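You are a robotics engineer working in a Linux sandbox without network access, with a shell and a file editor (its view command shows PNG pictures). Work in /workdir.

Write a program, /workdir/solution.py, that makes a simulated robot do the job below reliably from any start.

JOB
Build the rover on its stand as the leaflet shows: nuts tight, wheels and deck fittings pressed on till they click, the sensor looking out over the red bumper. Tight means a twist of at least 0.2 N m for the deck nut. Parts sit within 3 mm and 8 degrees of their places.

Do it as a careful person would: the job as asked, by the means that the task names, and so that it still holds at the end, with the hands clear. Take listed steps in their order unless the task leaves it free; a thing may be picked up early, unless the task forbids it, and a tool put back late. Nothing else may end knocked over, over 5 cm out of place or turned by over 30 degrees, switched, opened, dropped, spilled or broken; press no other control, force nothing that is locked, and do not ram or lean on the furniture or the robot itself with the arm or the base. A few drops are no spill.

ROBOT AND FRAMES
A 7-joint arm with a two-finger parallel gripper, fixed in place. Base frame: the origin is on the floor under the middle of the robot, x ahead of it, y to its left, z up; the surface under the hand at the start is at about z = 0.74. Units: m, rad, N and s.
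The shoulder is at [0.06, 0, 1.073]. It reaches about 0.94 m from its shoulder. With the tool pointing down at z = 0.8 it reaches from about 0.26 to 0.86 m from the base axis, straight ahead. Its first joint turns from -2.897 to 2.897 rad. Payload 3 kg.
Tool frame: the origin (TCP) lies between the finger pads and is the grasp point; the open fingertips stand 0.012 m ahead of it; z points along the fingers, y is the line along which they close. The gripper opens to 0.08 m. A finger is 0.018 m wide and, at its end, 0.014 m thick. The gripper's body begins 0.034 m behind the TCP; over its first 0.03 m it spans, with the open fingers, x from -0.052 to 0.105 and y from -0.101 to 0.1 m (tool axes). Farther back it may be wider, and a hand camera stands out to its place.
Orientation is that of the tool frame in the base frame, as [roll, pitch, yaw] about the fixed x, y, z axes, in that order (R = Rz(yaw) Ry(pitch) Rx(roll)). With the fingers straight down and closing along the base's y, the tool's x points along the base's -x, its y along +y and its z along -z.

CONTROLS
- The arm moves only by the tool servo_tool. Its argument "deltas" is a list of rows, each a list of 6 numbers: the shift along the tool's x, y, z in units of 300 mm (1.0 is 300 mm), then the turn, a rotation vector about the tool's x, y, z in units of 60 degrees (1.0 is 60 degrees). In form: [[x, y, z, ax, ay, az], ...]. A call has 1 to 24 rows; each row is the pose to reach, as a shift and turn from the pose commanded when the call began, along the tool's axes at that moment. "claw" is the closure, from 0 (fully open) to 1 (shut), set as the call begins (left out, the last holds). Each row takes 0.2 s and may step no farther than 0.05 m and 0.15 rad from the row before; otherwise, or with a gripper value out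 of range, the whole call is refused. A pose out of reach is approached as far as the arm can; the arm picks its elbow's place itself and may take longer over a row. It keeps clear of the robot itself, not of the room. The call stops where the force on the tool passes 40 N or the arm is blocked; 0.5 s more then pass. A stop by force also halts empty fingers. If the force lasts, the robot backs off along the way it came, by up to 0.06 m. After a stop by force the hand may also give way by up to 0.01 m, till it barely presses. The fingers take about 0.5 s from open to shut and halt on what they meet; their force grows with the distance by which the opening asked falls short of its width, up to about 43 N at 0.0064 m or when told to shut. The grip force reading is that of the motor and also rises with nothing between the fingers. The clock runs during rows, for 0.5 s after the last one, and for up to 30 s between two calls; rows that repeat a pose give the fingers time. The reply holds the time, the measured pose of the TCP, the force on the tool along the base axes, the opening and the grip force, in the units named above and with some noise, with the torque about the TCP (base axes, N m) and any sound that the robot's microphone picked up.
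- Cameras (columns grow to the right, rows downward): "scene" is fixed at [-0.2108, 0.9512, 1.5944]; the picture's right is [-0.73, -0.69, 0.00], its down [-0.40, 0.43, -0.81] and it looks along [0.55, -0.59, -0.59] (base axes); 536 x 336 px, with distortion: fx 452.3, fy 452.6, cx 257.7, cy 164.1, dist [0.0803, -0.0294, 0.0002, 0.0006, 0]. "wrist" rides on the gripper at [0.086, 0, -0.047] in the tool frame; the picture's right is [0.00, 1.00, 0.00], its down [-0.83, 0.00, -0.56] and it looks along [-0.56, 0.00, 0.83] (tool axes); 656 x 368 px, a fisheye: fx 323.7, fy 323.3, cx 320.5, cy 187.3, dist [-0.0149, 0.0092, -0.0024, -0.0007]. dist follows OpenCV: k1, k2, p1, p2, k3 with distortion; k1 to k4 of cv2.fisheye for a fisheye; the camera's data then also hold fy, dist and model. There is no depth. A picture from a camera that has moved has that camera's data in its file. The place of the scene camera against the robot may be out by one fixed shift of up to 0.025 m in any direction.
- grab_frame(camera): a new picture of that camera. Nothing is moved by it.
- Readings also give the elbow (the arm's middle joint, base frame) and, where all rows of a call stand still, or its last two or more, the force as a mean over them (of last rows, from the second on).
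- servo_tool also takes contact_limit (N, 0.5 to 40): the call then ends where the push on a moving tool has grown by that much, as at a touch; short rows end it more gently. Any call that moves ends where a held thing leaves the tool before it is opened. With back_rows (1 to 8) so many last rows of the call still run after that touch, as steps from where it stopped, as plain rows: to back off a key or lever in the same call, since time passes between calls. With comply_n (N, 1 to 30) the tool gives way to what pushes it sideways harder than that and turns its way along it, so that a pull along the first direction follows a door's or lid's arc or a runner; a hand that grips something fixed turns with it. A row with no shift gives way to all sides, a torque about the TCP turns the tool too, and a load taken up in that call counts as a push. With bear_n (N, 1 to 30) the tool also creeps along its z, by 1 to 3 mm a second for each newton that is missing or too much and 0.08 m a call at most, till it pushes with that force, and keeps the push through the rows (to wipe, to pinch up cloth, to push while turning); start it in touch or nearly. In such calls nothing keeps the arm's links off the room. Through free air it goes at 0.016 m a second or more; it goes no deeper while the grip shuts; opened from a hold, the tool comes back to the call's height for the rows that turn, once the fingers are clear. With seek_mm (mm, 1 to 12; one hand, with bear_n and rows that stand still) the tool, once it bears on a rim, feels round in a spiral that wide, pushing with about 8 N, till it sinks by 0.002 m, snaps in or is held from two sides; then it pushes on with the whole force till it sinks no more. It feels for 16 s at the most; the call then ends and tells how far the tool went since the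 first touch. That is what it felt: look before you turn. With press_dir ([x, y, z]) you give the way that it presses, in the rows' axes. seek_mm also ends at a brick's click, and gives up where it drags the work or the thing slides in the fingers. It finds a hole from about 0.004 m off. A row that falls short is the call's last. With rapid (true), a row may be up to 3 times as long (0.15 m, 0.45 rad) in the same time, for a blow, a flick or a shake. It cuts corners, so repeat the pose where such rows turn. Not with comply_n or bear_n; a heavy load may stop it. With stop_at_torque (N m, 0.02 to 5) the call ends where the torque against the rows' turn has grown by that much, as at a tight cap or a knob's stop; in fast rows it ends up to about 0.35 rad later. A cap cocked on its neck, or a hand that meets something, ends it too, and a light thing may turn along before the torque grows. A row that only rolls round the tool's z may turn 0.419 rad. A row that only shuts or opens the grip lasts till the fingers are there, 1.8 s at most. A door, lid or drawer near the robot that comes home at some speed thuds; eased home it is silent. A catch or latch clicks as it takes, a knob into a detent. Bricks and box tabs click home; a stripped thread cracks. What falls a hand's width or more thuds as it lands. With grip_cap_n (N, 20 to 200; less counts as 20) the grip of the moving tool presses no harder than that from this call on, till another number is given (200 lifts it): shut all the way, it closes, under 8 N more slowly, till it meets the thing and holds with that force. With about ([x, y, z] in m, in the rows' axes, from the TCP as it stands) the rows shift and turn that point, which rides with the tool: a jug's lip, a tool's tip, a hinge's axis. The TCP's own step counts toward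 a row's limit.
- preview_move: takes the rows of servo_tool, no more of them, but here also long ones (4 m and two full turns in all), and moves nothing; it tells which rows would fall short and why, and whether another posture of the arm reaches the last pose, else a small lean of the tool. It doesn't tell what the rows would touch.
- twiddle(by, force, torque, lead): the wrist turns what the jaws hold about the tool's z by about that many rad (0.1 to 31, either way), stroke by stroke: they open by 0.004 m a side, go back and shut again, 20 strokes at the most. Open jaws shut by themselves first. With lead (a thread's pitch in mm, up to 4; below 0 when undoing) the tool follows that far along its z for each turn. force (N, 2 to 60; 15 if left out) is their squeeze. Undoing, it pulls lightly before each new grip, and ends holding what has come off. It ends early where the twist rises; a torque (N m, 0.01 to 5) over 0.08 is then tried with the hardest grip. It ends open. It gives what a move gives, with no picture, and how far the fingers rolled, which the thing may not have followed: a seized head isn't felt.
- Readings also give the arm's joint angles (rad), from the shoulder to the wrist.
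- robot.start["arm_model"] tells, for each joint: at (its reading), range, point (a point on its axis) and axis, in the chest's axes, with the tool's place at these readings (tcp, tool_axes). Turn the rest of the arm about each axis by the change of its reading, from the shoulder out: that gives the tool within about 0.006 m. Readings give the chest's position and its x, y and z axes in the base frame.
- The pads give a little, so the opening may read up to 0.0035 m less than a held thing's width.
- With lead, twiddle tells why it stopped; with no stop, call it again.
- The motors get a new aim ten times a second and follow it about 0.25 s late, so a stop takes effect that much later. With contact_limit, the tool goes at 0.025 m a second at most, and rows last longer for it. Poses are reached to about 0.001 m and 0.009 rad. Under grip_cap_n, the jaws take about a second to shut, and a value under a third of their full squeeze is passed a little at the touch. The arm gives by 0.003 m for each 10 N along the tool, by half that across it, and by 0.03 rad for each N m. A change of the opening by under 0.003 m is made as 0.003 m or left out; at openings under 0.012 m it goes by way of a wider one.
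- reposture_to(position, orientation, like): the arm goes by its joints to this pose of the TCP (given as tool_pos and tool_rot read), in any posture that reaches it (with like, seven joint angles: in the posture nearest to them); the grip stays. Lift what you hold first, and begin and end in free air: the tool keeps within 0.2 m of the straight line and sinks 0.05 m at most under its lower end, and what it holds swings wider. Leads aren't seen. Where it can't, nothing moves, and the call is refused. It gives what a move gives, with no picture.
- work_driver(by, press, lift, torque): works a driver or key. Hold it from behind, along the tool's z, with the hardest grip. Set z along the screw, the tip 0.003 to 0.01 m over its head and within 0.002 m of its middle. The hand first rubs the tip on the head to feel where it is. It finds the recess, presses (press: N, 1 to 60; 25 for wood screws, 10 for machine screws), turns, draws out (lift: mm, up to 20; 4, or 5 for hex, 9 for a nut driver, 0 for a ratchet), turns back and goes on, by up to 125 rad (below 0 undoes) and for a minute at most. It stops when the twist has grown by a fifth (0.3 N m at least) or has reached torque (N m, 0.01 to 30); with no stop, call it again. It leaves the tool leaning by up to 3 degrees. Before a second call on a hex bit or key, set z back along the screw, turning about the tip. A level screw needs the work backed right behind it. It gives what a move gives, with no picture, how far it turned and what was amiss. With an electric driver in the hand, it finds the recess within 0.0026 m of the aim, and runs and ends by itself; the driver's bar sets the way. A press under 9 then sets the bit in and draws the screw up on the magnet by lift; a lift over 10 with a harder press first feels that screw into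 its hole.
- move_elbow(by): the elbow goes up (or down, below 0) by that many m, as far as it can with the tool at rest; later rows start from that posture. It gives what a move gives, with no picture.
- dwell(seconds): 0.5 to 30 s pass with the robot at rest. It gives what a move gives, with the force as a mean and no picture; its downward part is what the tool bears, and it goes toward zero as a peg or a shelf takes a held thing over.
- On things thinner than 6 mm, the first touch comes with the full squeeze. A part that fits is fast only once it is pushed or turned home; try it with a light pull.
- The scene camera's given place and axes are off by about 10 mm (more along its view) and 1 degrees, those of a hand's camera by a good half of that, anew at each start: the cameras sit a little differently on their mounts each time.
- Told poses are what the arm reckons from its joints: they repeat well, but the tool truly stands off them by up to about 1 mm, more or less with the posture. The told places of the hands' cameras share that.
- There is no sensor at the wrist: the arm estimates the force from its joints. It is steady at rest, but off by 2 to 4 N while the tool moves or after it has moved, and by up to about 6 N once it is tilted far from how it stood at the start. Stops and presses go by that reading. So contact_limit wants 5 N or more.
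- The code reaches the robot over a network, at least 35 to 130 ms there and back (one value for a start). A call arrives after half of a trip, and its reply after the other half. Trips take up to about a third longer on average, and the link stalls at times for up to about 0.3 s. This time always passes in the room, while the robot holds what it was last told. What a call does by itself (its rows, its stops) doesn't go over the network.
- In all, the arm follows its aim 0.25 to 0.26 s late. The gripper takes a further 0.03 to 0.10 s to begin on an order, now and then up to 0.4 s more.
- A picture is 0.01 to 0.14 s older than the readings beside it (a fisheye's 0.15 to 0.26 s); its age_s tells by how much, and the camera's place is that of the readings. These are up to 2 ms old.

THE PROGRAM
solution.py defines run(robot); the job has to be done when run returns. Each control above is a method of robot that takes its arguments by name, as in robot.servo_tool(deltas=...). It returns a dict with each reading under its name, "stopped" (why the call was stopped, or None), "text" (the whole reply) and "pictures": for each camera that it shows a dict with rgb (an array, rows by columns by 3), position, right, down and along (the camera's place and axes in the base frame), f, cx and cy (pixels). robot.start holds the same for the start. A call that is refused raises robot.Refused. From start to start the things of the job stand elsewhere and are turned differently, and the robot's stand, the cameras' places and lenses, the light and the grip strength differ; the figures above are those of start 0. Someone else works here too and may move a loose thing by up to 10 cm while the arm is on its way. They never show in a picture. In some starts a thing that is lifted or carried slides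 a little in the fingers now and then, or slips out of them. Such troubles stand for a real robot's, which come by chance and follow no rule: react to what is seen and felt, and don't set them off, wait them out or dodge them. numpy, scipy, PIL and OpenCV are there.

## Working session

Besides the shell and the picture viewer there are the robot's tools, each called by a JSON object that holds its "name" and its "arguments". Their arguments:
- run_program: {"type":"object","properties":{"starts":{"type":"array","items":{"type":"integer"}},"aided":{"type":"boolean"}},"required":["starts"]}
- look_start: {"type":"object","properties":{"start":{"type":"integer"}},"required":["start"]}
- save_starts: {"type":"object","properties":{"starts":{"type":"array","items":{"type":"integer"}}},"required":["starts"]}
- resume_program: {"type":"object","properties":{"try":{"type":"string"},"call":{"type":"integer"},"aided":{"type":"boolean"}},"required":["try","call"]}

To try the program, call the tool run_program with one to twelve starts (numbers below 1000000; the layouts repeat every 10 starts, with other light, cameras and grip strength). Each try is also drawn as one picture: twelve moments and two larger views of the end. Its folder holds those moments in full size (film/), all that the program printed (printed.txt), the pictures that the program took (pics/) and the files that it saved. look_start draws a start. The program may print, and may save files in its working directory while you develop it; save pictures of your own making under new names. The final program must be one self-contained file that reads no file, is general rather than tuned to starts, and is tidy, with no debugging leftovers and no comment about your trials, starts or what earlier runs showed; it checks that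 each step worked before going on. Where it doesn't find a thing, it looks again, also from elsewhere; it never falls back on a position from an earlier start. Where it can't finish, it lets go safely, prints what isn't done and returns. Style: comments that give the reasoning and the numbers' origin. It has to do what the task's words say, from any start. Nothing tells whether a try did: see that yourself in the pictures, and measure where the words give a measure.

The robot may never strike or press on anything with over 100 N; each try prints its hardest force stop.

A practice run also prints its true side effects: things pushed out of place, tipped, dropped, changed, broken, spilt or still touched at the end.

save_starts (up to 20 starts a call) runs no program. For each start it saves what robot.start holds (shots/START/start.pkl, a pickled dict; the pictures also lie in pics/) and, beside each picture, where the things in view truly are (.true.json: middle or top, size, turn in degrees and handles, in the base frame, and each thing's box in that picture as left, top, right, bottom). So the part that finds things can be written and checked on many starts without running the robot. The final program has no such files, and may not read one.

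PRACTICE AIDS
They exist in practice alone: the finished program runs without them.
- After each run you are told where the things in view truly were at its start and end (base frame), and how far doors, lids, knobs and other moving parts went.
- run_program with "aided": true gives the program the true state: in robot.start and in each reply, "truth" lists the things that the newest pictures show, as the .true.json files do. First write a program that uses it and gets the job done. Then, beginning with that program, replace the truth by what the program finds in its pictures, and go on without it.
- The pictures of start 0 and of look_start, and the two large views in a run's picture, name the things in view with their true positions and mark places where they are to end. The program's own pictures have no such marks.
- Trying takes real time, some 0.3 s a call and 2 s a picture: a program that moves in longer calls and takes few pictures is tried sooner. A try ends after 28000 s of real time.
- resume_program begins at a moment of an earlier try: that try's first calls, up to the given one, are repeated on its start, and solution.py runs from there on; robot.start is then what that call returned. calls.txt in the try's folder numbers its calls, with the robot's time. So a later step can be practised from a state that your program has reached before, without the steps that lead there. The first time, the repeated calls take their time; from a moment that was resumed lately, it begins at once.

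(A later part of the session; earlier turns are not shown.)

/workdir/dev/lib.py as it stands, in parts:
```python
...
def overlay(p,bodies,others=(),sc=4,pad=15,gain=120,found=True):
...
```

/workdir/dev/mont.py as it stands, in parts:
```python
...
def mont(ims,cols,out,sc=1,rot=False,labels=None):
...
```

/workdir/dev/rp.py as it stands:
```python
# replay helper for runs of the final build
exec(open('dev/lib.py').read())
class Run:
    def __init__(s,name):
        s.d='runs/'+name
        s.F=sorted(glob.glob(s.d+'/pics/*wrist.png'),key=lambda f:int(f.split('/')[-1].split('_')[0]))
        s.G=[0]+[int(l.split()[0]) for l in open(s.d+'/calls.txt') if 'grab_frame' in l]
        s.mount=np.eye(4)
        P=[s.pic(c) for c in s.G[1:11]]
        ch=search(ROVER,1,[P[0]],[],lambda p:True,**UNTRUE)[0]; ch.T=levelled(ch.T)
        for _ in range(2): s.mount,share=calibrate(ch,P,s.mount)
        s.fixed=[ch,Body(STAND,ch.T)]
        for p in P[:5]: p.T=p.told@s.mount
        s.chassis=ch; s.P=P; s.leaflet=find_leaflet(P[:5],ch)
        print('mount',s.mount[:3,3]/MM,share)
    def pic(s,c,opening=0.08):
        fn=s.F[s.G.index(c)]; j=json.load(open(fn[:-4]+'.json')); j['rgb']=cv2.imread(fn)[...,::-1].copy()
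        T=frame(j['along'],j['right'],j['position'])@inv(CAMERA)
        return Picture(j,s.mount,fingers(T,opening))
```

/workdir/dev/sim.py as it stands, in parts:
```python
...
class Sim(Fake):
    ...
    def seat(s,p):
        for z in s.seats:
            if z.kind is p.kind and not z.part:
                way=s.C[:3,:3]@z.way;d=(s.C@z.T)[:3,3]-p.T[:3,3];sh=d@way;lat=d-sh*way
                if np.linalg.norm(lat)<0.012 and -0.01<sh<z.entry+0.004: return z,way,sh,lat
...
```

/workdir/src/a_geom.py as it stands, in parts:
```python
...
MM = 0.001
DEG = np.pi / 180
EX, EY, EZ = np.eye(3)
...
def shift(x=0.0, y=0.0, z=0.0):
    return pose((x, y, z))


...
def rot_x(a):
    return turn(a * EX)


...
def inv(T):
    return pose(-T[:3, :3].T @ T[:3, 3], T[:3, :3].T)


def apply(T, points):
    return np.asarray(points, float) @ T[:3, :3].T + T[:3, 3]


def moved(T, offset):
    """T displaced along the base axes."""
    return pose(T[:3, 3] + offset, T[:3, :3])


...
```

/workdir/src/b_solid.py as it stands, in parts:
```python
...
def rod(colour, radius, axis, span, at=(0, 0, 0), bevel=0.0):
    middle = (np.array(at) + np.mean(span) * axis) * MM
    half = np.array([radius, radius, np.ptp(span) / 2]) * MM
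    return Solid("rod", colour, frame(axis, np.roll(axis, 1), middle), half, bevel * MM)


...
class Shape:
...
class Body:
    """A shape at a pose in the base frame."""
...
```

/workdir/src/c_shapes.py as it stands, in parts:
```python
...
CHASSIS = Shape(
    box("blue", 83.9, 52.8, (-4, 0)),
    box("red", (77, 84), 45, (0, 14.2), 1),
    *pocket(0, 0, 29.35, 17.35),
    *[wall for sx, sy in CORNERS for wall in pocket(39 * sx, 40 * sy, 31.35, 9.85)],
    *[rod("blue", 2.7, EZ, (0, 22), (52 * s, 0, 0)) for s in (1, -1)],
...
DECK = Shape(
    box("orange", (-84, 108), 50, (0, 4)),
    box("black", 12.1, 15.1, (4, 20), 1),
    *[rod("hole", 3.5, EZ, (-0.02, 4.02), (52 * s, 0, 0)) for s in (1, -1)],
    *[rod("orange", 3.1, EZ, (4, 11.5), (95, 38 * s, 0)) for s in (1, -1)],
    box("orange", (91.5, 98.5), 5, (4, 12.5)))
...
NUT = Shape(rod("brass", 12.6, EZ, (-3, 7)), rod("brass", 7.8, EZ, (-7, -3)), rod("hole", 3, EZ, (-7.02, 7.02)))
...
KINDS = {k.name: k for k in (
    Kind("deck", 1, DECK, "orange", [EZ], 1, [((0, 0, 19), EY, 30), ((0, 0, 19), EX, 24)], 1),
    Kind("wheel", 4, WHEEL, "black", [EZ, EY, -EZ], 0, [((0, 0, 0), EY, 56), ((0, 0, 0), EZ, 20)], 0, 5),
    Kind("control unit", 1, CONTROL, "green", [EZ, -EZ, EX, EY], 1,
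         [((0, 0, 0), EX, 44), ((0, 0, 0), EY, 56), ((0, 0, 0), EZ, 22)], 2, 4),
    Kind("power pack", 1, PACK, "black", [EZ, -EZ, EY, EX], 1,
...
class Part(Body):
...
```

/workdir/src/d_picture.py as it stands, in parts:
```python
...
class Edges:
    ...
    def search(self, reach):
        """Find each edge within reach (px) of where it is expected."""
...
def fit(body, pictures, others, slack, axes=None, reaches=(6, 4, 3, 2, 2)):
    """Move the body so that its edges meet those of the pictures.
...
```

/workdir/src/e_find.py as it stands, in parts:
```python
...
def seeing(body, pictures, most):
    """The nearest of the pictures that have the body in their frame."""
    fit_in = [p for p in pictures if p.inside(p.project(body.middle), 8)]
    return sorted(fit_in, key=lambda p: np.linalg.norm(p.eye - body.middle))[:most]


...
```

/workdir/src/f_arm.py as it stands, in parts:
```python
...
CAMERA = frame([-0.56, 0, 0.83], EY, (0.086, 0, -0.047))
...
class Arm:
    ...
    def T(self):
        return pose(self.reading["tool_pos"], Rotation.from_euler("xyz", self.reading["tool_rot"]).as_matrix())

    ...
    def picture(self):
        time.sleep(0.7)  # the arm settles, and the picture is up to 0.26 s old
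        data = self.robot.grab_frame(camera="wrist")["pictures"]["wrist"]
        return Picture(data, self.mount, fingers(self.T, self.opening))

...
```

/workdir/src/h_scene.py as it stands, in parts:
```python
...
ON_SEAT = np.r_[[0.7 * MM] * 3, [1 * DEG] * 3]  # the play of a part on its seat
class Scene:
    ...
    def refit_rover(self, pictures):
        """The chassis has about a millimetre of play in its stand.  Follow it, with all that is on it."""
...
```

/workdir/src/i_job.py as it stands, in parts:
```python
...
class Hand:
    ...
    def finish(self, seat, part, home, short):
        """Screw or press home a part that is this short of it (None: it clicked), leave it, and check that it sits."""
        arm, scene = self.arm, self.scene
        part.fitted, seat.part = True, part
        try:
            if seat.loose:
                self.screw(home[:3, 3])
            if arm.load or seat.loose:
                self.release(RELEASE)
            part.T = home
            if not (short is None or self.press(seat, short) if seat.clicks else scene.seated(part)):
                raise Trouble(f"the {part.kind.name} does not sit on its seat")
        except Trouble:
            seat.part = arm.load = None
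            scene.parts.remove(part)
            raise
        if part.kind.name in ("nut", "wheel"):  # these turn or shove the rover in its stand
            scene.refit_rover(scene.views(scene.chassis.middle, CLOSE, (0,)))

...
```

```bash
cd /workdir; export OMP_NUM_THREADS=1; cat > dev/t60.py <<'E'
exec(open('dev/rp.py').read())
def note(*a): pass
for name in sys.argv[1:]:
    R=Run(name)
    known=R.fixed+[R.leaflet]
    where=lambda s: np.linalg.norm((s-R.chassis.middle)[...,:2],axis=-1)<0.75 and apply(inv(R.leaflet.T),s)[2]>-0.01
    out=[]
    for k in KINDS.values():
        F=search(k,k.count+1,R.P,known,where)
        known=known+[p for p in F[:k.count] if p.score>0.3]
        out.append(k.name[:4]+' '+' '.join('%.2f'%p.score for p in F[:k.count])+' |'+' '.join('%.2f'%p.score for p in F[k.count:k.count+1]))
    print(name[4:],'; '.join(out),flush=True)
E
(timeout 560 python3 dev/t60.py 024_start31222 024_start40010 024_start40121 024_start40343 024_start40454 024_start40565 024_start40676 024_start40787 024_start40898 024_start40909 2>&1 | grep -v mount > v/o1.txt &) 
cat > dev/t61.py <<'E'
exec(open('dev/rp.py').read())
R=Run('024_start31222'); K=KINDS['nut']
print(R.G)
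spot=np.array([0.464,0.31,0.753])
for cs in ((257,),(278,280,283),(342,344,346),(367,369,371)):
    P=[R.pic(c,0.01) for c in cs]
    F=search(K,1,P,R.fixed,lambda s:np.linalg.norm(s-spot)<0.1,True)
    print(cs,[(p.score,p.share,p.middle,p.T[:3,2]) for p in F])
ch=R.chassis
deck=Part(KINDS['deck'],ch.T@shift(z=22*MM))
for c in (195,197,199,201):
    p=R.pic(c,0.035); print(c,fit(Part(deck.kind,deck.T),[p],[],np.array([1.5 * MM, 1.5 * MM, 0.01 * MM, 1e-5, 1e-5, 1.5 * DEG])))
fit(deck,[R.pic(c,0.035) for c in (197,199,201)],[],np.array([1.5 * MM, 1.5 * MM, 0.01 * MM, 1e-5, 1e-5, 1.5 * DEG]))
OLD=Shape(rod("brass", 12.75, EZ, (-7, 7)), rod("hole", 3, EZ, (-7.02, 7.02)))
for cs in ((195,),(197,199,201)):
    P=[R.pic(c,0.035) for c in cs]
    for sh in (OLD,NUT):
      for base in (ch.T@shift(z=22*MM),deck.T):
        b=Body(sh,base@shift(-52*MM,0,11*MM)); print(cs,fit(b,P,[deck,ch],ON_SEAT,reaches=(3,2,2)))
mont([overlay(p,[b],[deck],sc=5,pad=25) for p in [R.pic(195,0.035)]+P],4,'v/a.png')
E
timeout 500 python3 dev/t61.py
```

```text
mount [-3.238  8.165 -3.692] 0.8836187628622368
[0, 2, 4, 6, 8, 10, 12, 14, 16, 18, 20, 22, 24, 27, 29, 42, 48, 53, 55, 60, 67, 69, 74, 81, 83, 94, 99, 104, 106, 117, 122, 127, 129, 134, 139, 141, 146, 151, 153, 155, 157, 159, 161, 166, 171, 173, 179, 195, 197, 199, 201, 203, 205, 207, 209, 211, 214, 228, 230, 232, 243, 251, 253, 255, 257, 259, 261, 263, 266, 269, 272, 275, 278, 280, 283, 286, 288, 290, 292, 294, 296, 298, 300, 302, 304, 307, 310, 312, 314, 316, 318, 320, 322, 324, 326, 328, 330, 332, 334, 336, 338, 340, 342, 344, 346, 348, 350, 352, 355, 358, 361, 364, 367, 369, 371, 374, 376, 378, 380, 382, 384, 386, 388, 390, 392, 395, 398, 400, 402, 404, 406, 408, 410, 412, 414, 416, 418, 420, 422]
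(257,) [(np.float64(0.6716842314259711), np.float64(0.9041374646316647), array([0.464, 0.31 , 0.753]), array([0.983, 0.181, 0.   ]))]
(278, 280, 283) [(np.float64(0.656537589422304), np.float64(0.872994653651911), array([0.464, 0.31 , 0.753]), array([ 0.985,  0.175, -0.   ]))]
(342, 344, 346) [(np.float64(0.6378017180572607), np.float64(0.8675007300559929), array([0.464, 0.31 , 0.753]), array([0.983, 0.182, 0.   ]))]
(367, 369, 371) [(np.float64(0.6344927995765178), np.float64(0.8429078644263197), array([0.464, 0.31 , 0.753]), array([ 0.984,  0.179, -0.   ]))]
195 (np.float64(0.8281049934342462), np.float64(186.3676595816442))
197 (np.float64(0.8832962738829893), np.float64(172.0))
199 (np.float64(0.8273865400713718), np.float64(223.96207512057572))
201 (np.float64(0.8524209439145911), np.float64(206.07644648989196))
(195,) (np.float64(0.5985855455059365), np.float64(63.77816424043718))
(195,) (np.float64(0.6076010499330603), np.float64(64.05095924452226))
(195,) (np.float64(0.6283753230255167), np.float64(57.08648813092924))
(195,) (np.float64(0.6450180440008454), np.float64(58.26029769471986))
(197, 199, 201) (np.float64(0.6072522691490974), np.float64(120.65456161156072))
(197, 199, 201) (np.float64(0.6104769612437877), np.float64(121.26092170650477))
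(197, 199, 201) (np.float64(0.6408497493561338), np.float64(108.80820754238101))
(197, 199, 201) (np.float64(0.6471972549161528), np.float64(108.79408505078092))
```

View /workdir/v/a.png

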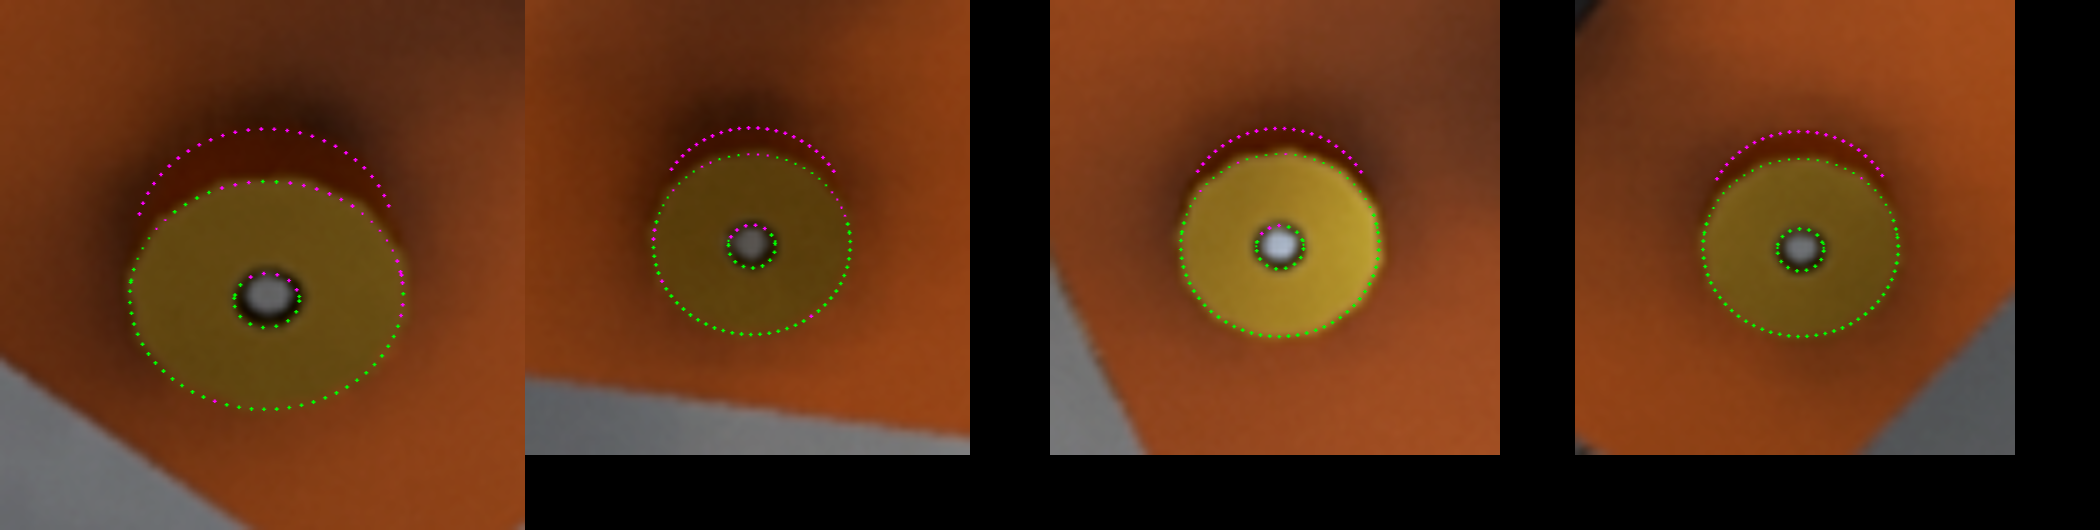

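```bash
cd /workdir; cat runs/024_start31222/printed.txt; python3 - <<'E'
L=[l.split() for l in open('runs/024_start31222/calls.txt')]
t=0;out=[]
for n,s,_,tool in [l[:4] for l in L]:
    s=float(s)
    if 170<int(n)<260:
      if tool=='grab_frame': out.append(f'\n[{n} @{s:.0f}]')
      else: out.append(f'{s-t:.1f}'+('' if tool=='servo_tool' else tool[0].upper()))
    t=s
print(' '.join(out))
E
```

```text
Trying again, because the deck is not where it was.
Trying again, because the nut does not sit on its seat.
Trying again, because the nut did not come along.
Giving up, because a nut is nowhere to be seen.
Not fitted: nut, wheel, wheel, wheel, wheel, control unit, beacon, beacon, sensor.

[171 @366] 3.8 
[173 @371] 3.2 1.0 1.5 5.9 1.2 
[179 @384] 0.9 2.0 1.2 1.8 0.7 62.3T 60.2T 48.3T 1.6 1.0 0.9 0.9 1.3 1.0 1.3 
[195 @570] 1.7 
[197 @573] 2.5 
[199 @576] 4.5 
[201 @582] 2.6 
[203 @585] 2.5 
[205 @588] 4.2 
[207 @593] 6.5 
[209 @600] 3.8 
[211 @605] 4.9 1.2 
[214 @612] 8.7 3.2 0.9 1.2 0.8 65.4T 1.5 1.0 1.0 0.9 1.0 0.9 1.4 
[228 @700] 1.7 
[230 @703] 3.9 
[232 @708] 3.3 0.9 1.6 3.1 1.6 1.8 0.8 1.0 1.3 3.3 
[243 @727] 3.5 1.0 1.9 0.7 1.0 1.3 2.4 
[251 @740] 2.6 
[253 @743] 4.7 
[255 @748] 4.1 
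[257 @753] 5.5 
[259 @759]
```

```bash
cd /workdir; export OMP_NUM_THREADS=1; cat > dev/t62.py <<'E'
exec(open('dev/rp.py').read())
R=Run('024_start31222'); K=KINDS['nut']
ch=R.chassis
PLAY=np.array([1.5 * MM, 1.5 * MM, 0.01 * MM, 1e-5, 1e-5, 1.5 * DEG])
D0=ch.T@shift(z=22*MM)
ims=[]
for c,o in ((166,0.03),(171,0.037),(179,0.025),(195,0.035),(197,0.035),(199,0.035),(201,0.035),(203,0.035),(230,0.035)):
    p=R.pic(c,o); tool=p.told@inv(CAMERA)
    load=[Body(NUT,tool@shift(z=7.5*MM)@rot_x(np.pi))] if c==179 else []
    if c==166:
        b=Body(CHASSIS,ch.T); r=fit(b,[p],[Body(DECK,moved(D0,0.043*EZ))],PLAY); print(c,r,mm(inv(ch.T)@b.T)); ims.append(overlay(p,[b],[Body(DECK,moved(D0,0.043*EZ))],sc=1)); continue
    b=Body(DECK,D0); r=fit(b,[p],[ch]+load,PLAY); print(c,r,mm(inv(D0)@b.T), 'tool',apply(inv(ch.T),tool[:3,3])/MM)
    if c in(171,179): ims.append(overlay(p,[b],[ch]+load,sc=1))
mont(ims,3,'v/a.png')
E
timeout 500 python3 dev/t62.py; cat v/o1.txt
```

```text
mount [-3.238  8.165 -3.692] 0.8836187628622368
166 (0.0, 0) [0. 0. 0.] [0. 0. 0.]
171 (np.float64(0.9140110762480432), np.float64(173.35676023780655)) [ 0.26 -1.33 -0.  ] [0.   0.   0.34] tool [  0.813  -1.789 107.284]
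179 (np.float64(0.7658851253888458), np.float64(160.21792455256286)) [-0.07 -0.89  0.  ] [0.   0.   0.45] tool [-52.278  -2.326  79.318]
195 (np.float64(0.8813871397623527), np.float64(167.51803878519928)) [ 0.5  -0.03 -0.  ] [ 0.  -0.  -1.4] tool [-51.077   1.528 110.542]
197 (np.float64(0.9590365519593503), np.float64(150.06836437323773)) [ 0.46 -0.06 -0.  ] [ 0.   -0.   -1.39] tool [-40.504  -0.943 163.831]
199 (np.float64(0.8659038889948978), np.float64(185.61424509297694)) [ 0.1   0.07 -0.  ] [ 0.    0.   -1.37] tool [-48.431   8.281 163.603]
201 (np.float64(0.9152509723398757), np.float64(187.0658982958661)) [ 0.07 -0.29 -0.  ] [-0.    0.   -1.37] tool [-45.458 -11.742 164.297]
203 (np.float64(0.9563905078355348), np.float64(176.694944021789)) [ 0.41 -0.32 -0.  ] [-0.   0.  -1.4] tool [-11.042 -15.117 134.054]
230 (np.float64(0.9163930557231489), np.float64(212.52667404867452)) [ 0.08 -0.01 -0.  ] [ 0.    0.   -1.55] tool [ 10.897   1.069 146.679]
```

```bash
cd /workdir; python3 - <<'E'
def sub(fn,a,b,n=1):
    s=open(fn).read(); assert s.count(a)==n,(fn,a,s.count(a)); open(fn,'w').write(s.replace(a,b))
sub('src/i_job.py','''            part.T = home
            if not (short''','''            part.T = home
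            if seat.loose:  # tightening turns the rover in its stand, by up to 2 degrees
                scene.refit_rover([arm.picture()])
            if not (short''')
sub('src/i_job.py','''        if part.kind.name in ("nut", "wheel"):  # these turn or shove the rover in its stand''','''        if part.kind.name in ("nut", "wheel"):  # these shift the rover, which is best measured from above its middle''')
E
sleep 240; cat v/o1.txt
```

```text
(no output)
```

```bash
cd /workdir; sleep 120; cat v/o1.txt; ps aux | grep t60 | head
```

```text
agent    10852  0.0  0.0   7696  3260 ?        S    00:57   0:00 timeout 560 python3 dev/t60.py 024_start31222 024_start40010 024_start40121 024_start40343 024_start40454 024_start40565 024_start40676 024_start40787 024_start40898 024_start40909
agent    10933  0.0  0.0   4320  2660 ?        S    01:04   0:00 grep t60
```

```bash
cd /workdir; cat dev/dry.py; cat dev/mc.py | head -60
```

```text
"""planner + travel dry run. args: layouts (0-9 real, >=10 synthetic)"""
exec(open('dev/lib.py').read())
W={k%10:v for k,v in pickle.load(open('dev/worlds.pkl','rb')).items()}
START=pickle.load(open('shots/0/start.pkl','rb'))
def cradles(parts): return [Body(CRADLE,pose([*p.T[:2,3],TABLE_Z])@rot_z(heading(p.T[:,2])+np.pi/2)) for p in parts if p.kind.name=='wheel']
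def world(n):
    if n<10:
        C,lf,ps=W[n];return C,lf,[Part(KINDS[k],T) for k,T in ps]
    rng=np.random.default_rng(n);C,lf,_=W[n%10];U=rng.uniform
    parts=[];fixed=[Body(CHASSIS,C),Body(STAND,C),Body(LEAFLET,lf)];h=heading(C[:,0])
    def far(T,k):
        m=apply(T,KINDS[k].shape.middle);return np.hypot(m[0]-0.06,m[1])>0.875 or np.hypot(m[0],m[1])<0.35
    def at(k,x,y,yaw,rest=0): return pose([*apply(C,[x,y,0])[:2],0])@rot_z(h+yaw*DEG)@KINDS[k].laid[rest]
    def ok(ps,g=0.02):
        for p in ps:
            P=apply(p.T,p.shape.points)
            if far(p.T,p.kind.name) or min(b.distance(P).min() for b in fixed[1:]+parts)<g or fixed[0].distance(P).min()<0.004: return False
            x,y,_=apply(inv(C),p.middle)
            if abs(x)<0.105 and abs(y)<0.063: return False
        return True
    def add(f,g=0.02):
        for _ in range(2000):
            ps=f()
            if ok(ps,g): parts.extend(ps);fixed.extend(cradles(ps));return
        raise Exception('layout')
    add(lambda:[Part(KINDS['deck'],at('deck',U(-.07,.05),U(.108,.22),rng.choice([0,0,0,90,-90])+U(-11,11)))])
    def pair(s):
        x,y,a=U(-.1,.1),s*U(.27,.4),U(-32,32);f=rng.choice([0,180])
        return [Part(KINDS['wheel'],at('wheel',x+d*np.cos(a*DEG),y+d*np.sin(a*DEG),a+f)) for d in (-.05,.05)]
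    add(lambda:pair(1));add(lambda:pair(-1))
    for i in range(4): add(lambda:[Part(KINDS['motor'],at('motor',U(-.11,.17),U(-.3,0),U(-35,35)+180*(i%2),i//2))],0.012)
    for k,y in (('power pack',(-.46,0)),('spacer',(-.44,0)),('spacer',(-.44,0)),('control unit',(-.08,.45)),('nut',(-.12,.45)),('nut',(-.12,.45)),('beacon',(-.15,.46)),('beacon',(-.15,.46)),('sensor',(0,.4))):
        add(lambda:[Part(KINDS[k],at(k,U(-.22,.2),U(*y),U(0,360)))])
    return C,lf,parts
class Fake:
    class Refused(Exception): pass
    def __init__(s):
        s.start=dict(START);s.kin=Kinematics(START);s.q=np.array(START['joint angles']);s.T=Arm(s).T;s.t=0;s.w=0.08;s.trace=[]
    def servo_tool(s,deltas,claw=None,**k):
        o=s.T;last=np.zeros(6);text=''
        if not 0<len(deltas)<=24: raise s.Refused('rows')
        for d in deltas:
            d=np.array(d)*np.r_[[.3]*3,[60*DEG]*3];a,b=gap(twist(last),twist(d));last=d
            if a>0.05 or b>0.15: raise s.Refused(f'step {a} {b}')
            q=s.q.copy();q[2]*=0.9
            q,ok=s.kin.solve([o@twist(d)],q,0.0);s.q=q[0];s.t+=0.2
            if not ok[0]: s.T=s.kin.forward(q)[0][0];text='out of reach';print('      fake miss',mm(inv(s.T)@o@twist(d)),s.q);break
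            s.T=o@twist(d);s.trace.append(s.T)
        if claw is not None: s.w=0.08*(1-claw)
        s.t+=0.6
        return {'tool_pos':s.T[:3,3],'tool_rot':Rotation.from_matrix(s.T[:3,:3]).as_euler('xyz'),'joint angles':s.q,'grip_width':s.w,'stopped':None,'text':text,'force':[0,0,0]}
class DryHand(Hand):
    def go(s,goal,*a):
        arm=s.arm;r=arm.robot;t=r.t;r.trace=[];c=time.process_time()
        arm.travel(goal,s.scene.room(),*a);s.job.cpu=max(s.job.cpu,time.process_time()-c)
        if arm.load:
            z=[apply(T@inv(arm.hold),arm.load.shape.points)[:,2].min()-TABLE_Z for T in r.trace]
            s.job.Z+=z;return f't{r.t-t:.1f} z {np.round(np.array(z[::2])*1000).astype(int).tolist()}'
    def take(s,part,g,planner):
        arm=s.arm;s.job.n+=1
        if s.job.n>60: raise Exception('loop')
        s.job.msg=f"{part.kind.name} at {np.round(apply(inv(s.scene.chassis.T),part.middle)[:2]*1000)} r{np.hypot(*part.middle[:2]):.2f} lean {lean(part.T@g.hold)/DEG:.0f} op+{(g.opening-g.width)*1000:.0f} w{g.width*1000:.0f} cost {g.cost:.1f}"
        tool=part.T@g.hold
        s.go(tool@shift(z=-planner.hover),g.opening)
        assert arm.line(tool),'descent'
        arm.grip(g.width);arm.load,arm.hold=part,g.hold
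        assert arm.rows([moved(tool,e) for e in g.exit]),'exit'
        return True
    def put(s,T):
        arm=s.arm;m=s.go(moved(T@arm.hold,0.033*EZ));assert arm.line(T@arm.hold),'put'
        s.job.say('MOVE',s.job.msg,'->',np.round(apply(inv(s.scene.chassis.T),T[:3,3])[:2]*1000),f'lean {lean(T@arm.hold)/DEG:.0f}',m)
        arm.load.T=T;arm.load=None;assert arm.line(arm.T@shift(z=-HOVER)),'back'
    def install(s,seat,goal):
        arm=s.arm;C=s.scene.chassis.T;tool=C@goal@arm.hold;part=arm.load
        m=s.go(moved(tool,-C[:3,:3]@seat.way*(seat.entry+0.025)));assert arm.line(tool),'seat'
        if VERB>1:s.job.say('fit',s.job.msg,f'lean {lean(tool)/DEG:.0f}',m)
        arm.load=None;part.T,part.fitted,seat.part=C@goal,True,part;assert arm.line(arm.T@shift(z=-HOVER)),'back'
class Dry(Job):
    def __init__(s,r):
        Job.__init__(s,r);s.hand=DryHand(s.arm,s.scene);s.hand.job=s;s.Z=[];s.cpu=0
    def say(s,*a):
        if VERB:print('   ',*a,f'[{time.process_time()-s.t0:.0f}]',flush=True)
_note=note
def note(*a):
    if 'dry.py' not in sys.argv[0] or str(a[0]).startswith('travel'):_note(*a)
import os;VERB=int(os.environ.get('V',1))
def make(n,cls=Dry,robot=None):
    C,lf,parts=world(n);job=cls(robot or Fake());sc=job.scene;job.n=0;job.t0=time.process_time();job.msg=''
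    sc.chassis=Part(ROVER,C);sc.leaflet=Body(LEAFLET,lf);sc.fixed=[sc.chassis,Body(STAND,C)]+cradles(parts);sc.parts=parts
    sc.table=cv2.convexHull(np.vstack([apply(b.T,b.shape.points)[:,:2] for b in sc.bodies()]).astype(np.float32))
    return job
def dry(n):
    job=make(n);sc=job.scene;bad=0
    if VERB:print('layout',n)
    for step in job.steps:
        try:
            while not all(z.part for z in step): job.advance(step[0].kind)
        except (Trouble,AssertionError) as e:
            bad+=1;k=step[0].kind
            print('  FAIL',n,e,[(np.round(apply(inv(sc.chassis.T),p.middle)[:2]*1000),round(float(np.hypot(p.middle[0]-0.06,p.middle[1])),2)) for p in sc.loose(k)] if 'no way to take' in str(e) else job.msg+' '+traceback.format_exc().split('\n')[-8 if isinstance(e,Trouble) else -4].strip(),flush=True)
            job.arm.load=None;job.arm.robot.__init__();job.arm.reading=job.arm.robot.start
            for p,z in zip(sc.loose(k),[z for z in step if not z.part]):p.T=sc.chassis.T@z.T;p.fitted=True;z.part=p
    print('done',n,'bad',bad,'takes',job.n,'simt',round(job.arm.robot.t),'cpu',round(time.process_time()-job.t0),'maxtravelcpu',round(job.cpu,1),'carry rows',len(job.Z),'z pct',np.round(np.percentile(job.Z,[25,50,75,95,100])*1000),flush=True)
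if __name__=='__main__' and 'dry.py' in sys.argv[0]:
    for a in sys.argv[1:]: dry(int(a))
import sys; SEED,DUR=int(sys.argv[1]),float(sys.argv[2]); sys.argv=['x']
exec(open('dev/dry.py').read())
def stage(n,i):
    job=make(n);sc=job.scene
    for step in job.steps[:i]:
        for z,p in zip(step,sc.loose(step[0].kind)): p.T=sc.chassis.T@z.T;p.fitted=True;z.part=p
    return job
if DUR:
  rng=np.random.default_rng(SEED);t0=time.time();out=[]
  while time.time()-t0<DUR:
    n=int(rng.integers(10));i=int(rng.choice([0,1,1,1,1,2,2,4,4,5,5,5,5,6,7,7,7,8,8]))
    job=stage(n,i);sc=job.scene;kind=job.steps[i][0].kind;part=sc.loose(kind)[0];C=sc.chassis.T
    for _ in range(200):
        r=int(rng.integers(len(kind.fallen)+len(kind.laid)));rest=(kind.rests)[min(r,len(kind.rests)-1)]
        x,y,a=rng.uniform(-.18,.2),rng.uniform(-.17,.17),rng.uniform(0,360)
        T=pose([*apply(C,[x,y,0])[:2],0])@rot_z(heading(C[:,0])+a*DEG)@rest
        P=apply(T,part.shape.points)
        if min(b.distance(P).min() for b in sc.bodies(part)+[sc.leaflet])>0.001 and not (abs(x)<0.08 and abs(y)<0.04):break
    part.T=T;t=time.time()
    e=job.planner(part).effort(T)
    e2=e if e<np.inf else job.planner(part,[b for b in sc.bodies(part) if b not in sc.loose()]).effort(T)
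    out.append((n,i,kind.name,r,x,y,a,e,e2,T,time.time()-t))
    if len(out)%20==0: pickle.dump(out,open(f'v/mc{SEED}.pkl','wb'))
  pickle.dump(out,open(f'v/mc{SEED}.pkl','wb'))
```

```bash
cd /workdir; export OMP_NUM_THREADS=1; sleep 60; cat v/o1.txt; V=0 timeout 480 python3 dev/dry.py 212 222 227 231 246 251
```

```text
start31222 deck 0.73 |; whee 0.61 0.56 0.52 0.32 |; cont 0.59 |; powe 0.65 |0.33; moto 0.63 0.60 0.51 0.48 |0.18; nut 0.61 0.54 |0.32; beac 0.74 0.73 |; sens 0.75 |0.31; spac 0.66 0.56 |0.14
start40010 deck 0.74 |; whee 0.63 0.62 0.56 0.52 |; cont 0.61 |; powe 0.74 |0.12; moto 0.59 0.58 0.51 0.50 |0.21; nut 0.63 0.59 |0.36; beac 0.71 0.71 |; sens 0.47 |0.35; spac 0.53 0.50 |0.22
start40121 deck 0.75 |; whee 0.63 0.57 0.57 0.54 |0.43; cont 0.56 |; powe 0.72 |0.65; moto 0.58 0.53 0.52 0.51 |0.19; nut 0.73 0.67 |0.27; beac 0.73 0.52 |; sens 0.75 |0.51; spac 0.68 0.61 |0.26
start40343 deck 0.75 |; whee 0.57 0.56 0.56 0.55 |; cont 0.47 |; powe 0.66 |0.27; moto 0.61 0.49 0.46 0.46 |0.18; nut 0.64 0.62 |; beac 0.72 0.63 |; sens 0.73 |0.17; spac 0.63 0.59 |
start40454 deck 0.83 |; whee 0.58 0.57 0.57 0.31 |; cont 0.59 |; powe 0.67 |0.25; moto 0.59 0.55 0.55 0.53 |0.22; nut 0.71 0.67 |0.40; beac 0.79 0.77 |; sens 0.64 |0.39; spac 0.70 0.65 |0.14
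start40565 deck 0.70 |; whee 0.52 0.46 0.41 0.37 |; cont 0.63 |; powe 0.66 |0.37; moto 0.57 0.51 0.43 0.40 |0.14; nut 0.68 0.56 |0.38; beac 0.73 0.56 |; sens 0.68 |0.32; spac 0.56 0.51 |0.14
start40676 deck 0.87 |; whee 0.62 0.61 0.53 0.50 |0.18; cont 0.67 |; powe 0.60 |0.27; moto 0.62 0.58 0.52 0.47 |0.17; nut 0.68 0.68 |0.32; beac 0.77 0.63 |; sens 0.70 |0.26; spac 0.57 0.55 |0.21
start40787 deck 0.76 |; whee 0.51 0.50 0.48 0.47 |; cont 0.56 |; powe 0.62 |0.20; moto 0.55 0.51 0.48 0.47 |0.17; nut 0.66 0.46 |; beac 0.63 0.42 |; sens 0.69 |0.13; spac 0.57 0.31 |
start40898 deck 0.91 |; whee 0.61 0.60 0.60 0.59 |; cont 0.59 |; powe 0.73 |0.29; moto 0.59 0.57 0.56 0.50 |0.21; nut 0.60 0.60 |; beac 0.64 0.58 |; sens 0.58 |0.36; spac 0.76 0.68 |0.12
start40909 deck 0.78 |; whee 0.63 0.60 0.59 0.56 |; cont 0.59 |; powe 0.74 |0.28; moto 0.65 0.61 0.57 0.50 |0.21; nut 0.71 0.57 |0.31; beac 0.75 0.61 |; sens 0.82 |; spac 0.71 0.61 |0.11
      fake miss [10.3  13.03 -0.47] [-0.95  3.22  4.4 ] [ 0.076  1.214  1.055  1.381  2.862 -0.576 -2.267]
[0 t0 c12] travel: fell short 0
      fake miss [ 9.73 15.94  2.04] [-0.02  4.15  4.74] [ 0.028  1.423  1.21   0.991  2.862 -0.576 -2.173]
[0 t0 c13] travel: fell short 0.92
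      fake miss [0.18 5.5  2.62] [0.55 1.24 0.94] [ 0.113  1.447  1.318  0.745  2.862 -0.576 -2.12 ]
[0 t0 c13] travel: fell short 0.98
      fake miss [-1.25  2.28  2.9 ] [0.45 0.25 0.  ] [ 0.283  1.335  1.333  0.483  2.684 -0.53  -1.894]
[0 t0 c13] travel: fell short 1.08
  FAIL 212 the arm finds no way to get there sensor at [-137.   32.] r0.69 lean 50 op+11 w22 cost 7.3 ~~~~^^^^^^^^^^^^^^^^^^^^^^^^^^^^^^^^^^^^^^^^
done 212 bad 1 takes 24 simt 312 cpu 48 maxtravelcpu 2.0 carry rows 416 z pct [ 37.  49. 103. 126. 147.]
      fake miss [-0.42  0.79  1.96] [ 0.48  0.39 -0.09] [ 1.228 -0.026 -0.272  2.872  0.518  0.085 -3.648]
[0 t0 c55] travel: fell short 0
[0 t0 c56] travel: no way 0.92
      fake miss [ 0.14 -0.31 10.65] [-0.88  0.2  -0.09] [ 2.862 -0.239 -2.015  2.959 -0.244 -0.169 -3.648]
[0 t0 c57] travel: fell short 0.98
      fake miss [ 0.26 -0.28 11.65] [-0.96  0.2  -0.09] [ 2.862 -0.247 -2.017  2.96  -0.247 -0.158 -3.648]
[0 t0 c59] travel: fell short 1.08
  FAIL 222 the arm finds no way to get there sensor at [130.   3.] r0.43 lean 20 op+11 w56 cost 13.7 ~~~~^^^^^^^^^^^^^^^^^^^^^^^^^^^^^^^^^^^^^^^^
      fake miss [-0.42  0.79  1.96] [ 0.48  0.39 -0.09] [ 1.228 -0.026 -0.272  2.872  0.518  0.085 -3.648]
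[0 t0 c62] travel: fell short 0
[0 t0 c63] travel: no way 0.92
      fake miss [ 0.14 -0.31 10.65] [-0.88  0.2  -0.09] [ 2.862 -0.239 -2.015  2.959 -0.244 -0.169 -3.648]
[0 t0 c64] travel: fell short 0.98
      fake miss [ 0.26 -0.28 11.65] [-0.96  0.2  -0.09] [ 2.862 -0.247 -2.017  2.96  -0.247 -0.158 -3.648]
[0 t0 c66] travel: fell short 1.08
  FAIL 222 the arm finds no way to get there sensor at [130.   3.] r0.43 lean 20 op+11 w56 cost 13.7 ~~~~^^^^^^^^^^^^^^^^^^^^^^^^^^^^^^^^^^^^^^^^
      fake miss [-0.42  0.79  1.96] [ 0.48  0.39 -0.09] [ 1.228 -0.026 -0.272  2.872  0.518  0.085 -3.648]
[0 t0 c70] travel: fell short 0
[0 t0 c70] travel: no way 0.92
      fake miss [ 0.14 -0.31 10.65] [-0.88  0.2  -0.09] [ 2.862 -0.239 -2.015  2.959 -0.244 -0.169 -3.648]
[0 t0 c72] travel: fell short 0.98
      fake miss [ 0.26 -0.28 11.65] [-0.96  0.2  -0.09] [ 2.862 -0.247 -2.017  2.96  -0.247 -0.158 -3.648]
[0 t0 c73] travel: fell short 1.08
  FAIL 222 the arm finds no way to get there sensor at [130.   3.] r0.43 lean 20 op+11 w56 cost 13.7 ~~~~^^^^^^^^^^^^^^^^^^^^^^^^^^^^^^^^^^^^^^^^
      fake miss [-0.42  0.79  1.96] [ 0.48  0.39 -0.09] [ 1.228 -0.026 -0.272  2.872  0.518  0.085 -3.648]
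[0 t0 c77] travel: fell short 0
[0 t0 c78] travel: no way 0.92
      fake miss [ 0.14 -0.31 10.65] [-0.88  0.2  -0.09] [ 2.862 -0.239 -2.015  2.959 -0.244 -0.169 -3.648]
[0 t0 c79] travel: fell short 0.98
      fake miss [ 0.26 -0.28 11.65] [-0.96  0.2  -0.09] [ 2.862 -0.247 -2.017  2.96  -0.247 -0.158 -3.648]
[0 t0 c81] travel: fell short 1.08
  FAIL 222 the arm finds no way to get there sensor at [130.   3.] r0.43 lean 20 op+11 w56 cost 13.7 ~~~~^^^^^^^^^^^^^^^^^^^^^^^^^^^^^^^^^^^^^^^^
  FAIL 222 there is no way to take a sensor [(array([130.,   3.]), 0.4)]
done 222 bad 5 takes 16 simt 0 cpu 56 maxtravelcpu 1.6 carry rows 225 z pct [ 36.  37.  66. 126. 126.]
  FAIL 227 there is no way to take a spacer [(array([-110.,   -9.]), 0.78), (array([-145.,  -16.]), 0.81)]
done 227 bad 1 takes 24 simt 246 cpu 83 maxtravelcpu 3.8 carry rows 381 z pct [ 33.  43.  94. 122. 126.]
  FAIL 231 there is no way to take a nut [(array([-177.,  251.]), 0.86)]
done 231 bad 1 takes 27 simt 192 cpu 88 maxtravelcpu 5.1 carry rows 396 z pct [ 36.  41.  83. 119. 129.]
  FAIL 246 there is no way to take a beacon [(array([ 5., 66.]), 0.56)]
done 246 bad 1 takes 24 simt 31 cpu 77 maxtravelcpu 3.6 carry rows 356 z pct [ 33.  47.  91. 125. 126.]
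  FAIL 251 there is no way to take a beacon [(array([ 49., -65.]), 0.49)]
done 251 bad 1 takes 22 simt 33 cpu 56 maxtravelcpu 3.9 carry rows 366 z pct [ 34.  40.  90. 126. 127.]
```

```bash
cd /workdir; export OMP_NUM_THREADS=1; cat > dev/t63.py <<'E'
exec(open('dev/rp.py').read())
def note(*a): pass
ims=[]
for name,kinds in (('024_start40121',('wheel','power pack','sensor','nut')),('024_start40454',('nut','sensor')),('024_start40565',('power pack','nut'))):
    R=Run(name)
    known=R.fixed+[R.leaflet]
    where=lambda s: np.linalg.norm((s-R.chassis.middle)[...,:2],axis=-1)<0.75 and apply(inv(R.leaflet.T),s)[2]>-0.01
    for k in KINDS.values():
        F=search(k,k.count+(k.name in kinds),R.P,known,where)
        if k.name in kinds and len(F)>k.count:
            p=F[k.count]; print(name,k.name,p.score,p.share,p.weight,apply(inv(R.chassis.T),p.middle),p.middle)
            q=seeing(p,R.P,1)[0]; im=overlay(q,[p],sc=4,pad=25); cv2.putText(im,f'{name[-5:]} {k.name} {p.score:.2f}',(3,14),0,0.5,(255,0,0),1); ims.append(im)
        known=known+[p for p in F[:k.count] if p.score>0.3]
mont(ims,4,'v/a.png')
E
timeout 550 python3 dev/t63.py
```

```text
mount [ 3.363 -2.229  0.014] 0.8901989402163757
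024_start40121 wheel 0.4250166171371992 0.47224068570799904 10.301057522678786 [ 0.551  0.184 -0.021] [ 0.359 -0.424  0.773]
024_start40121 power pack 0.6475741747512413 0.9575520533051789 170.49610859511074 [-0.15  -0.202 -0.044] [0.583 0.344 0.75 ]
024_start40121 nut 0.2690531588324667 0.4692854409277166 31.29636428011628 [-0.036 -0.675 -0.047] [0.168 0.598 0.748]
024_start40121 sensor 0.508925965744603 0.5989290908667949 7.1302800712603815 [ 0.484 -0.259 -0.043] [ 0.094 -0.064  0.751]Traceback (most recent call last):
  File "/workdir/dev/t63.py", line 12, in <module>
    q=seeing(p,R.P,1)[0]; im=overlay(q,[p],sc=4,pad=25); cv2.putText(im,f'{name[-5:]} {k.name} {p.score:.2f}',(3,14),0,0.5,(255,0,0),1); ims.append(im)
      ~~~~~~~~~~~~~~~^^^
IndexError: list index out of range
```

View /workdir/v/a.png

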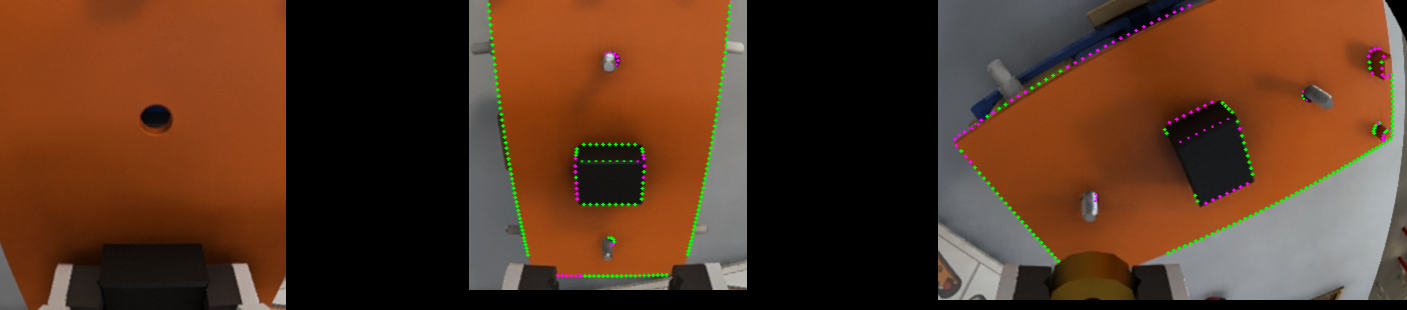

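```bash
cd /workdir; export OMP_NUM_THREADS=1; cat > dev/t63.py <<'E'
exec(open('dev/rp.py').read())
def note(*a): pass
ims=[]
for name in sys.argv[1:]:
    R=Run(name)
    sc=Scene(None); sc.chassis=R.chassis; sc.leaflet=R.leaflet
    known=R.fixed+[R.leaflet]
    where=sc.on_table
    out=[]
    for k in KINDS.values():
        F=search(k,k.count+1,R.P,known,where)
        out.append(k.name[:4]+' '+' '.join('%.2f/%d'%(p.score,p.weight) for p in F[:k.count])+' |'+' '.join('%.2f/%d%s'%(p.score,p.weight,np.round(apply(inv(R.chassis.T),p.middle)[:2],2)) for p in F[k.count:k.count+1] if p.score>0.3))
        known=known+[p for p in F[:k.count] if p.score>0.3]
    print(name[9:],'; '.join(out),flush=True)
E
(timeout 560 python3 dev/t63.py 024_start40010 024_start40121 024_start31222 024_start40343 024_start40454 > v/o1.txt 2>&1 &); timeout 560 python3 dev/t63.py 024_start40565 024_start40676 024_start40787 024_start40898 024_start40909 | grep -v mount; sleep 15; grep -v mount v/o1.txt
```

```text
40565 deck 0.70/629 |; whee 0.52/77 0.46/109 0.41/108 0.37/127 |; cont 0.63/482 |; powe 0.66/241 |0.37/30[0.3  0.29]; moto 0.57/230 0.51/178 0.43/208 0.40/152 |; nut 0.68/58 0.56/37 |0.38/25[-0.01 -0.65]; beac 0.73/39 0.56/24 |; sens 0.68/47 |0.32/30[-0.01 -0.76]; spac 0.56/31 0.51/61 |
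40676 deck 0.87/611 |; whee 0.62/130 0.61/139 0.53/130 0.50/124 |; cont 0.67/72 |; powe 0.60/144 |; moto 0.62/169 0.58/226 0.52/121 0.47/178 |; nut 0.68/92 0.68/100 |0.32/37[-0.01 -0.65]; beac 0.77/41 0.63/28 |; sens 0.70/71 |; spac 0.57/63 0.55/13 |
40787 deck 0.76/570 |; whee 0.51/138 0.50/124 0.48/111 0.47/130 |; cont 0.56/414 |; powe 0.62/300 |; moto 0.55/234 0.51/166 0.48/129 0.47/231 |; nut 0.66/94 0.46/54 |; beac 0.63/41 0.42/24 |; sens 0.69/118 |; spac 0.57/32 0.31/24 |
40898 deck 0.91/557 |; whee 0.61/153 0.60/141 0.60/132 0.59/135 |; cont 0.59/274 |; powe 0.73/351 |; moto 0.59/140 0.57/146 0.56/207 0.50/152 |; nut 0.60/53 0.60/49 |; beac 0.64/30 0.58/30 |; sens 0.58/62 |; spac 0.76/50 0.68/42 |
40909 deck 0.78/434 |; whee 0.63/108 0.60/138 0.59/134 0.56/97 |; cont 0.59/289 |; powe 0.74/373 |; moto 0.65/167 0.61/177 0.57/159 0.50/155 |; nut 0.71/95 0.57/50 |; beac 0.75/26 0.61/30 |; sens 0.82/154 |; spac 0.71/71 0.61/40 |
40010 deck 0.74/554 |; whee 0.63/114 0.62/120 0.56/84 0.52/59 |; cont 0.61/361 |; powe 0.74/247 |; moto 0.59/195 0.58/205 0.51/148 0.50/142 |; nut 0.63/55 0.59/51 |0.36/18[-0.01 -0.65]; beac 0.71/29 0.71/45 |; sens 0.47/149 |; spac 0.53/27 0.50/47 |
40121 deck 0.75/562 |; whee 0.63/116 0.57/111 0.57/157 0.54/153 |; cont 0.56/370 |; powe 0.65/170 |; moto 0.58/107 0.53/207 0.52/200 0.51/140 |; nut 0.73/89 0.67/80 |; beac 0.73/50 0.52/47 |; sens 0.75/64 |; spac 0.68/54 0.61/22 |
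31222 deck 0.73/570 |; whee 0.61/135 0.56/94 0.52/121 0.32/85 |; cont 0.59/321 |; powe 0.65/183 |0.33/30[0.33 0.29]; moto 0.63/191 0.60/201 0.51/216 0.48/235 |; nut 0.61/35 0.54/33 |; beac 0.74/22 0.73/27 |; sens 0.75/100 |; spac 0.66/58 0.56/38 |
40343 deck 0.75/581 |; whee 0.57/59 0.56/120 0.56/105 0.55/126 |; cont 0.47/163 |; powe 0.66/363 |; moto 0.61/232 0.49/185 0.46/201 0.46/208 |; nut 0.64/102 0.62/57 |; beac 0.72/43 0.63/33 |; sens 0.73/132 |; spac 0.63/48 0.59/48 |
40454 deck 0.83/549 |; whee 0.58/104 0.57/127 0.57/122 0.31/86 |; cont 0.59/153 |; powe 0.67/198 |; moto 0.59/177 0.55/139 0.55/181 0.53/229 |; nut 0.71/93 0.67/66 |0.40/30[-0.01 -0.65]; beac 0.79/25 0.77/32 |; sens 0.64/100 |; spac 0.70/73 0.65/41 |
```

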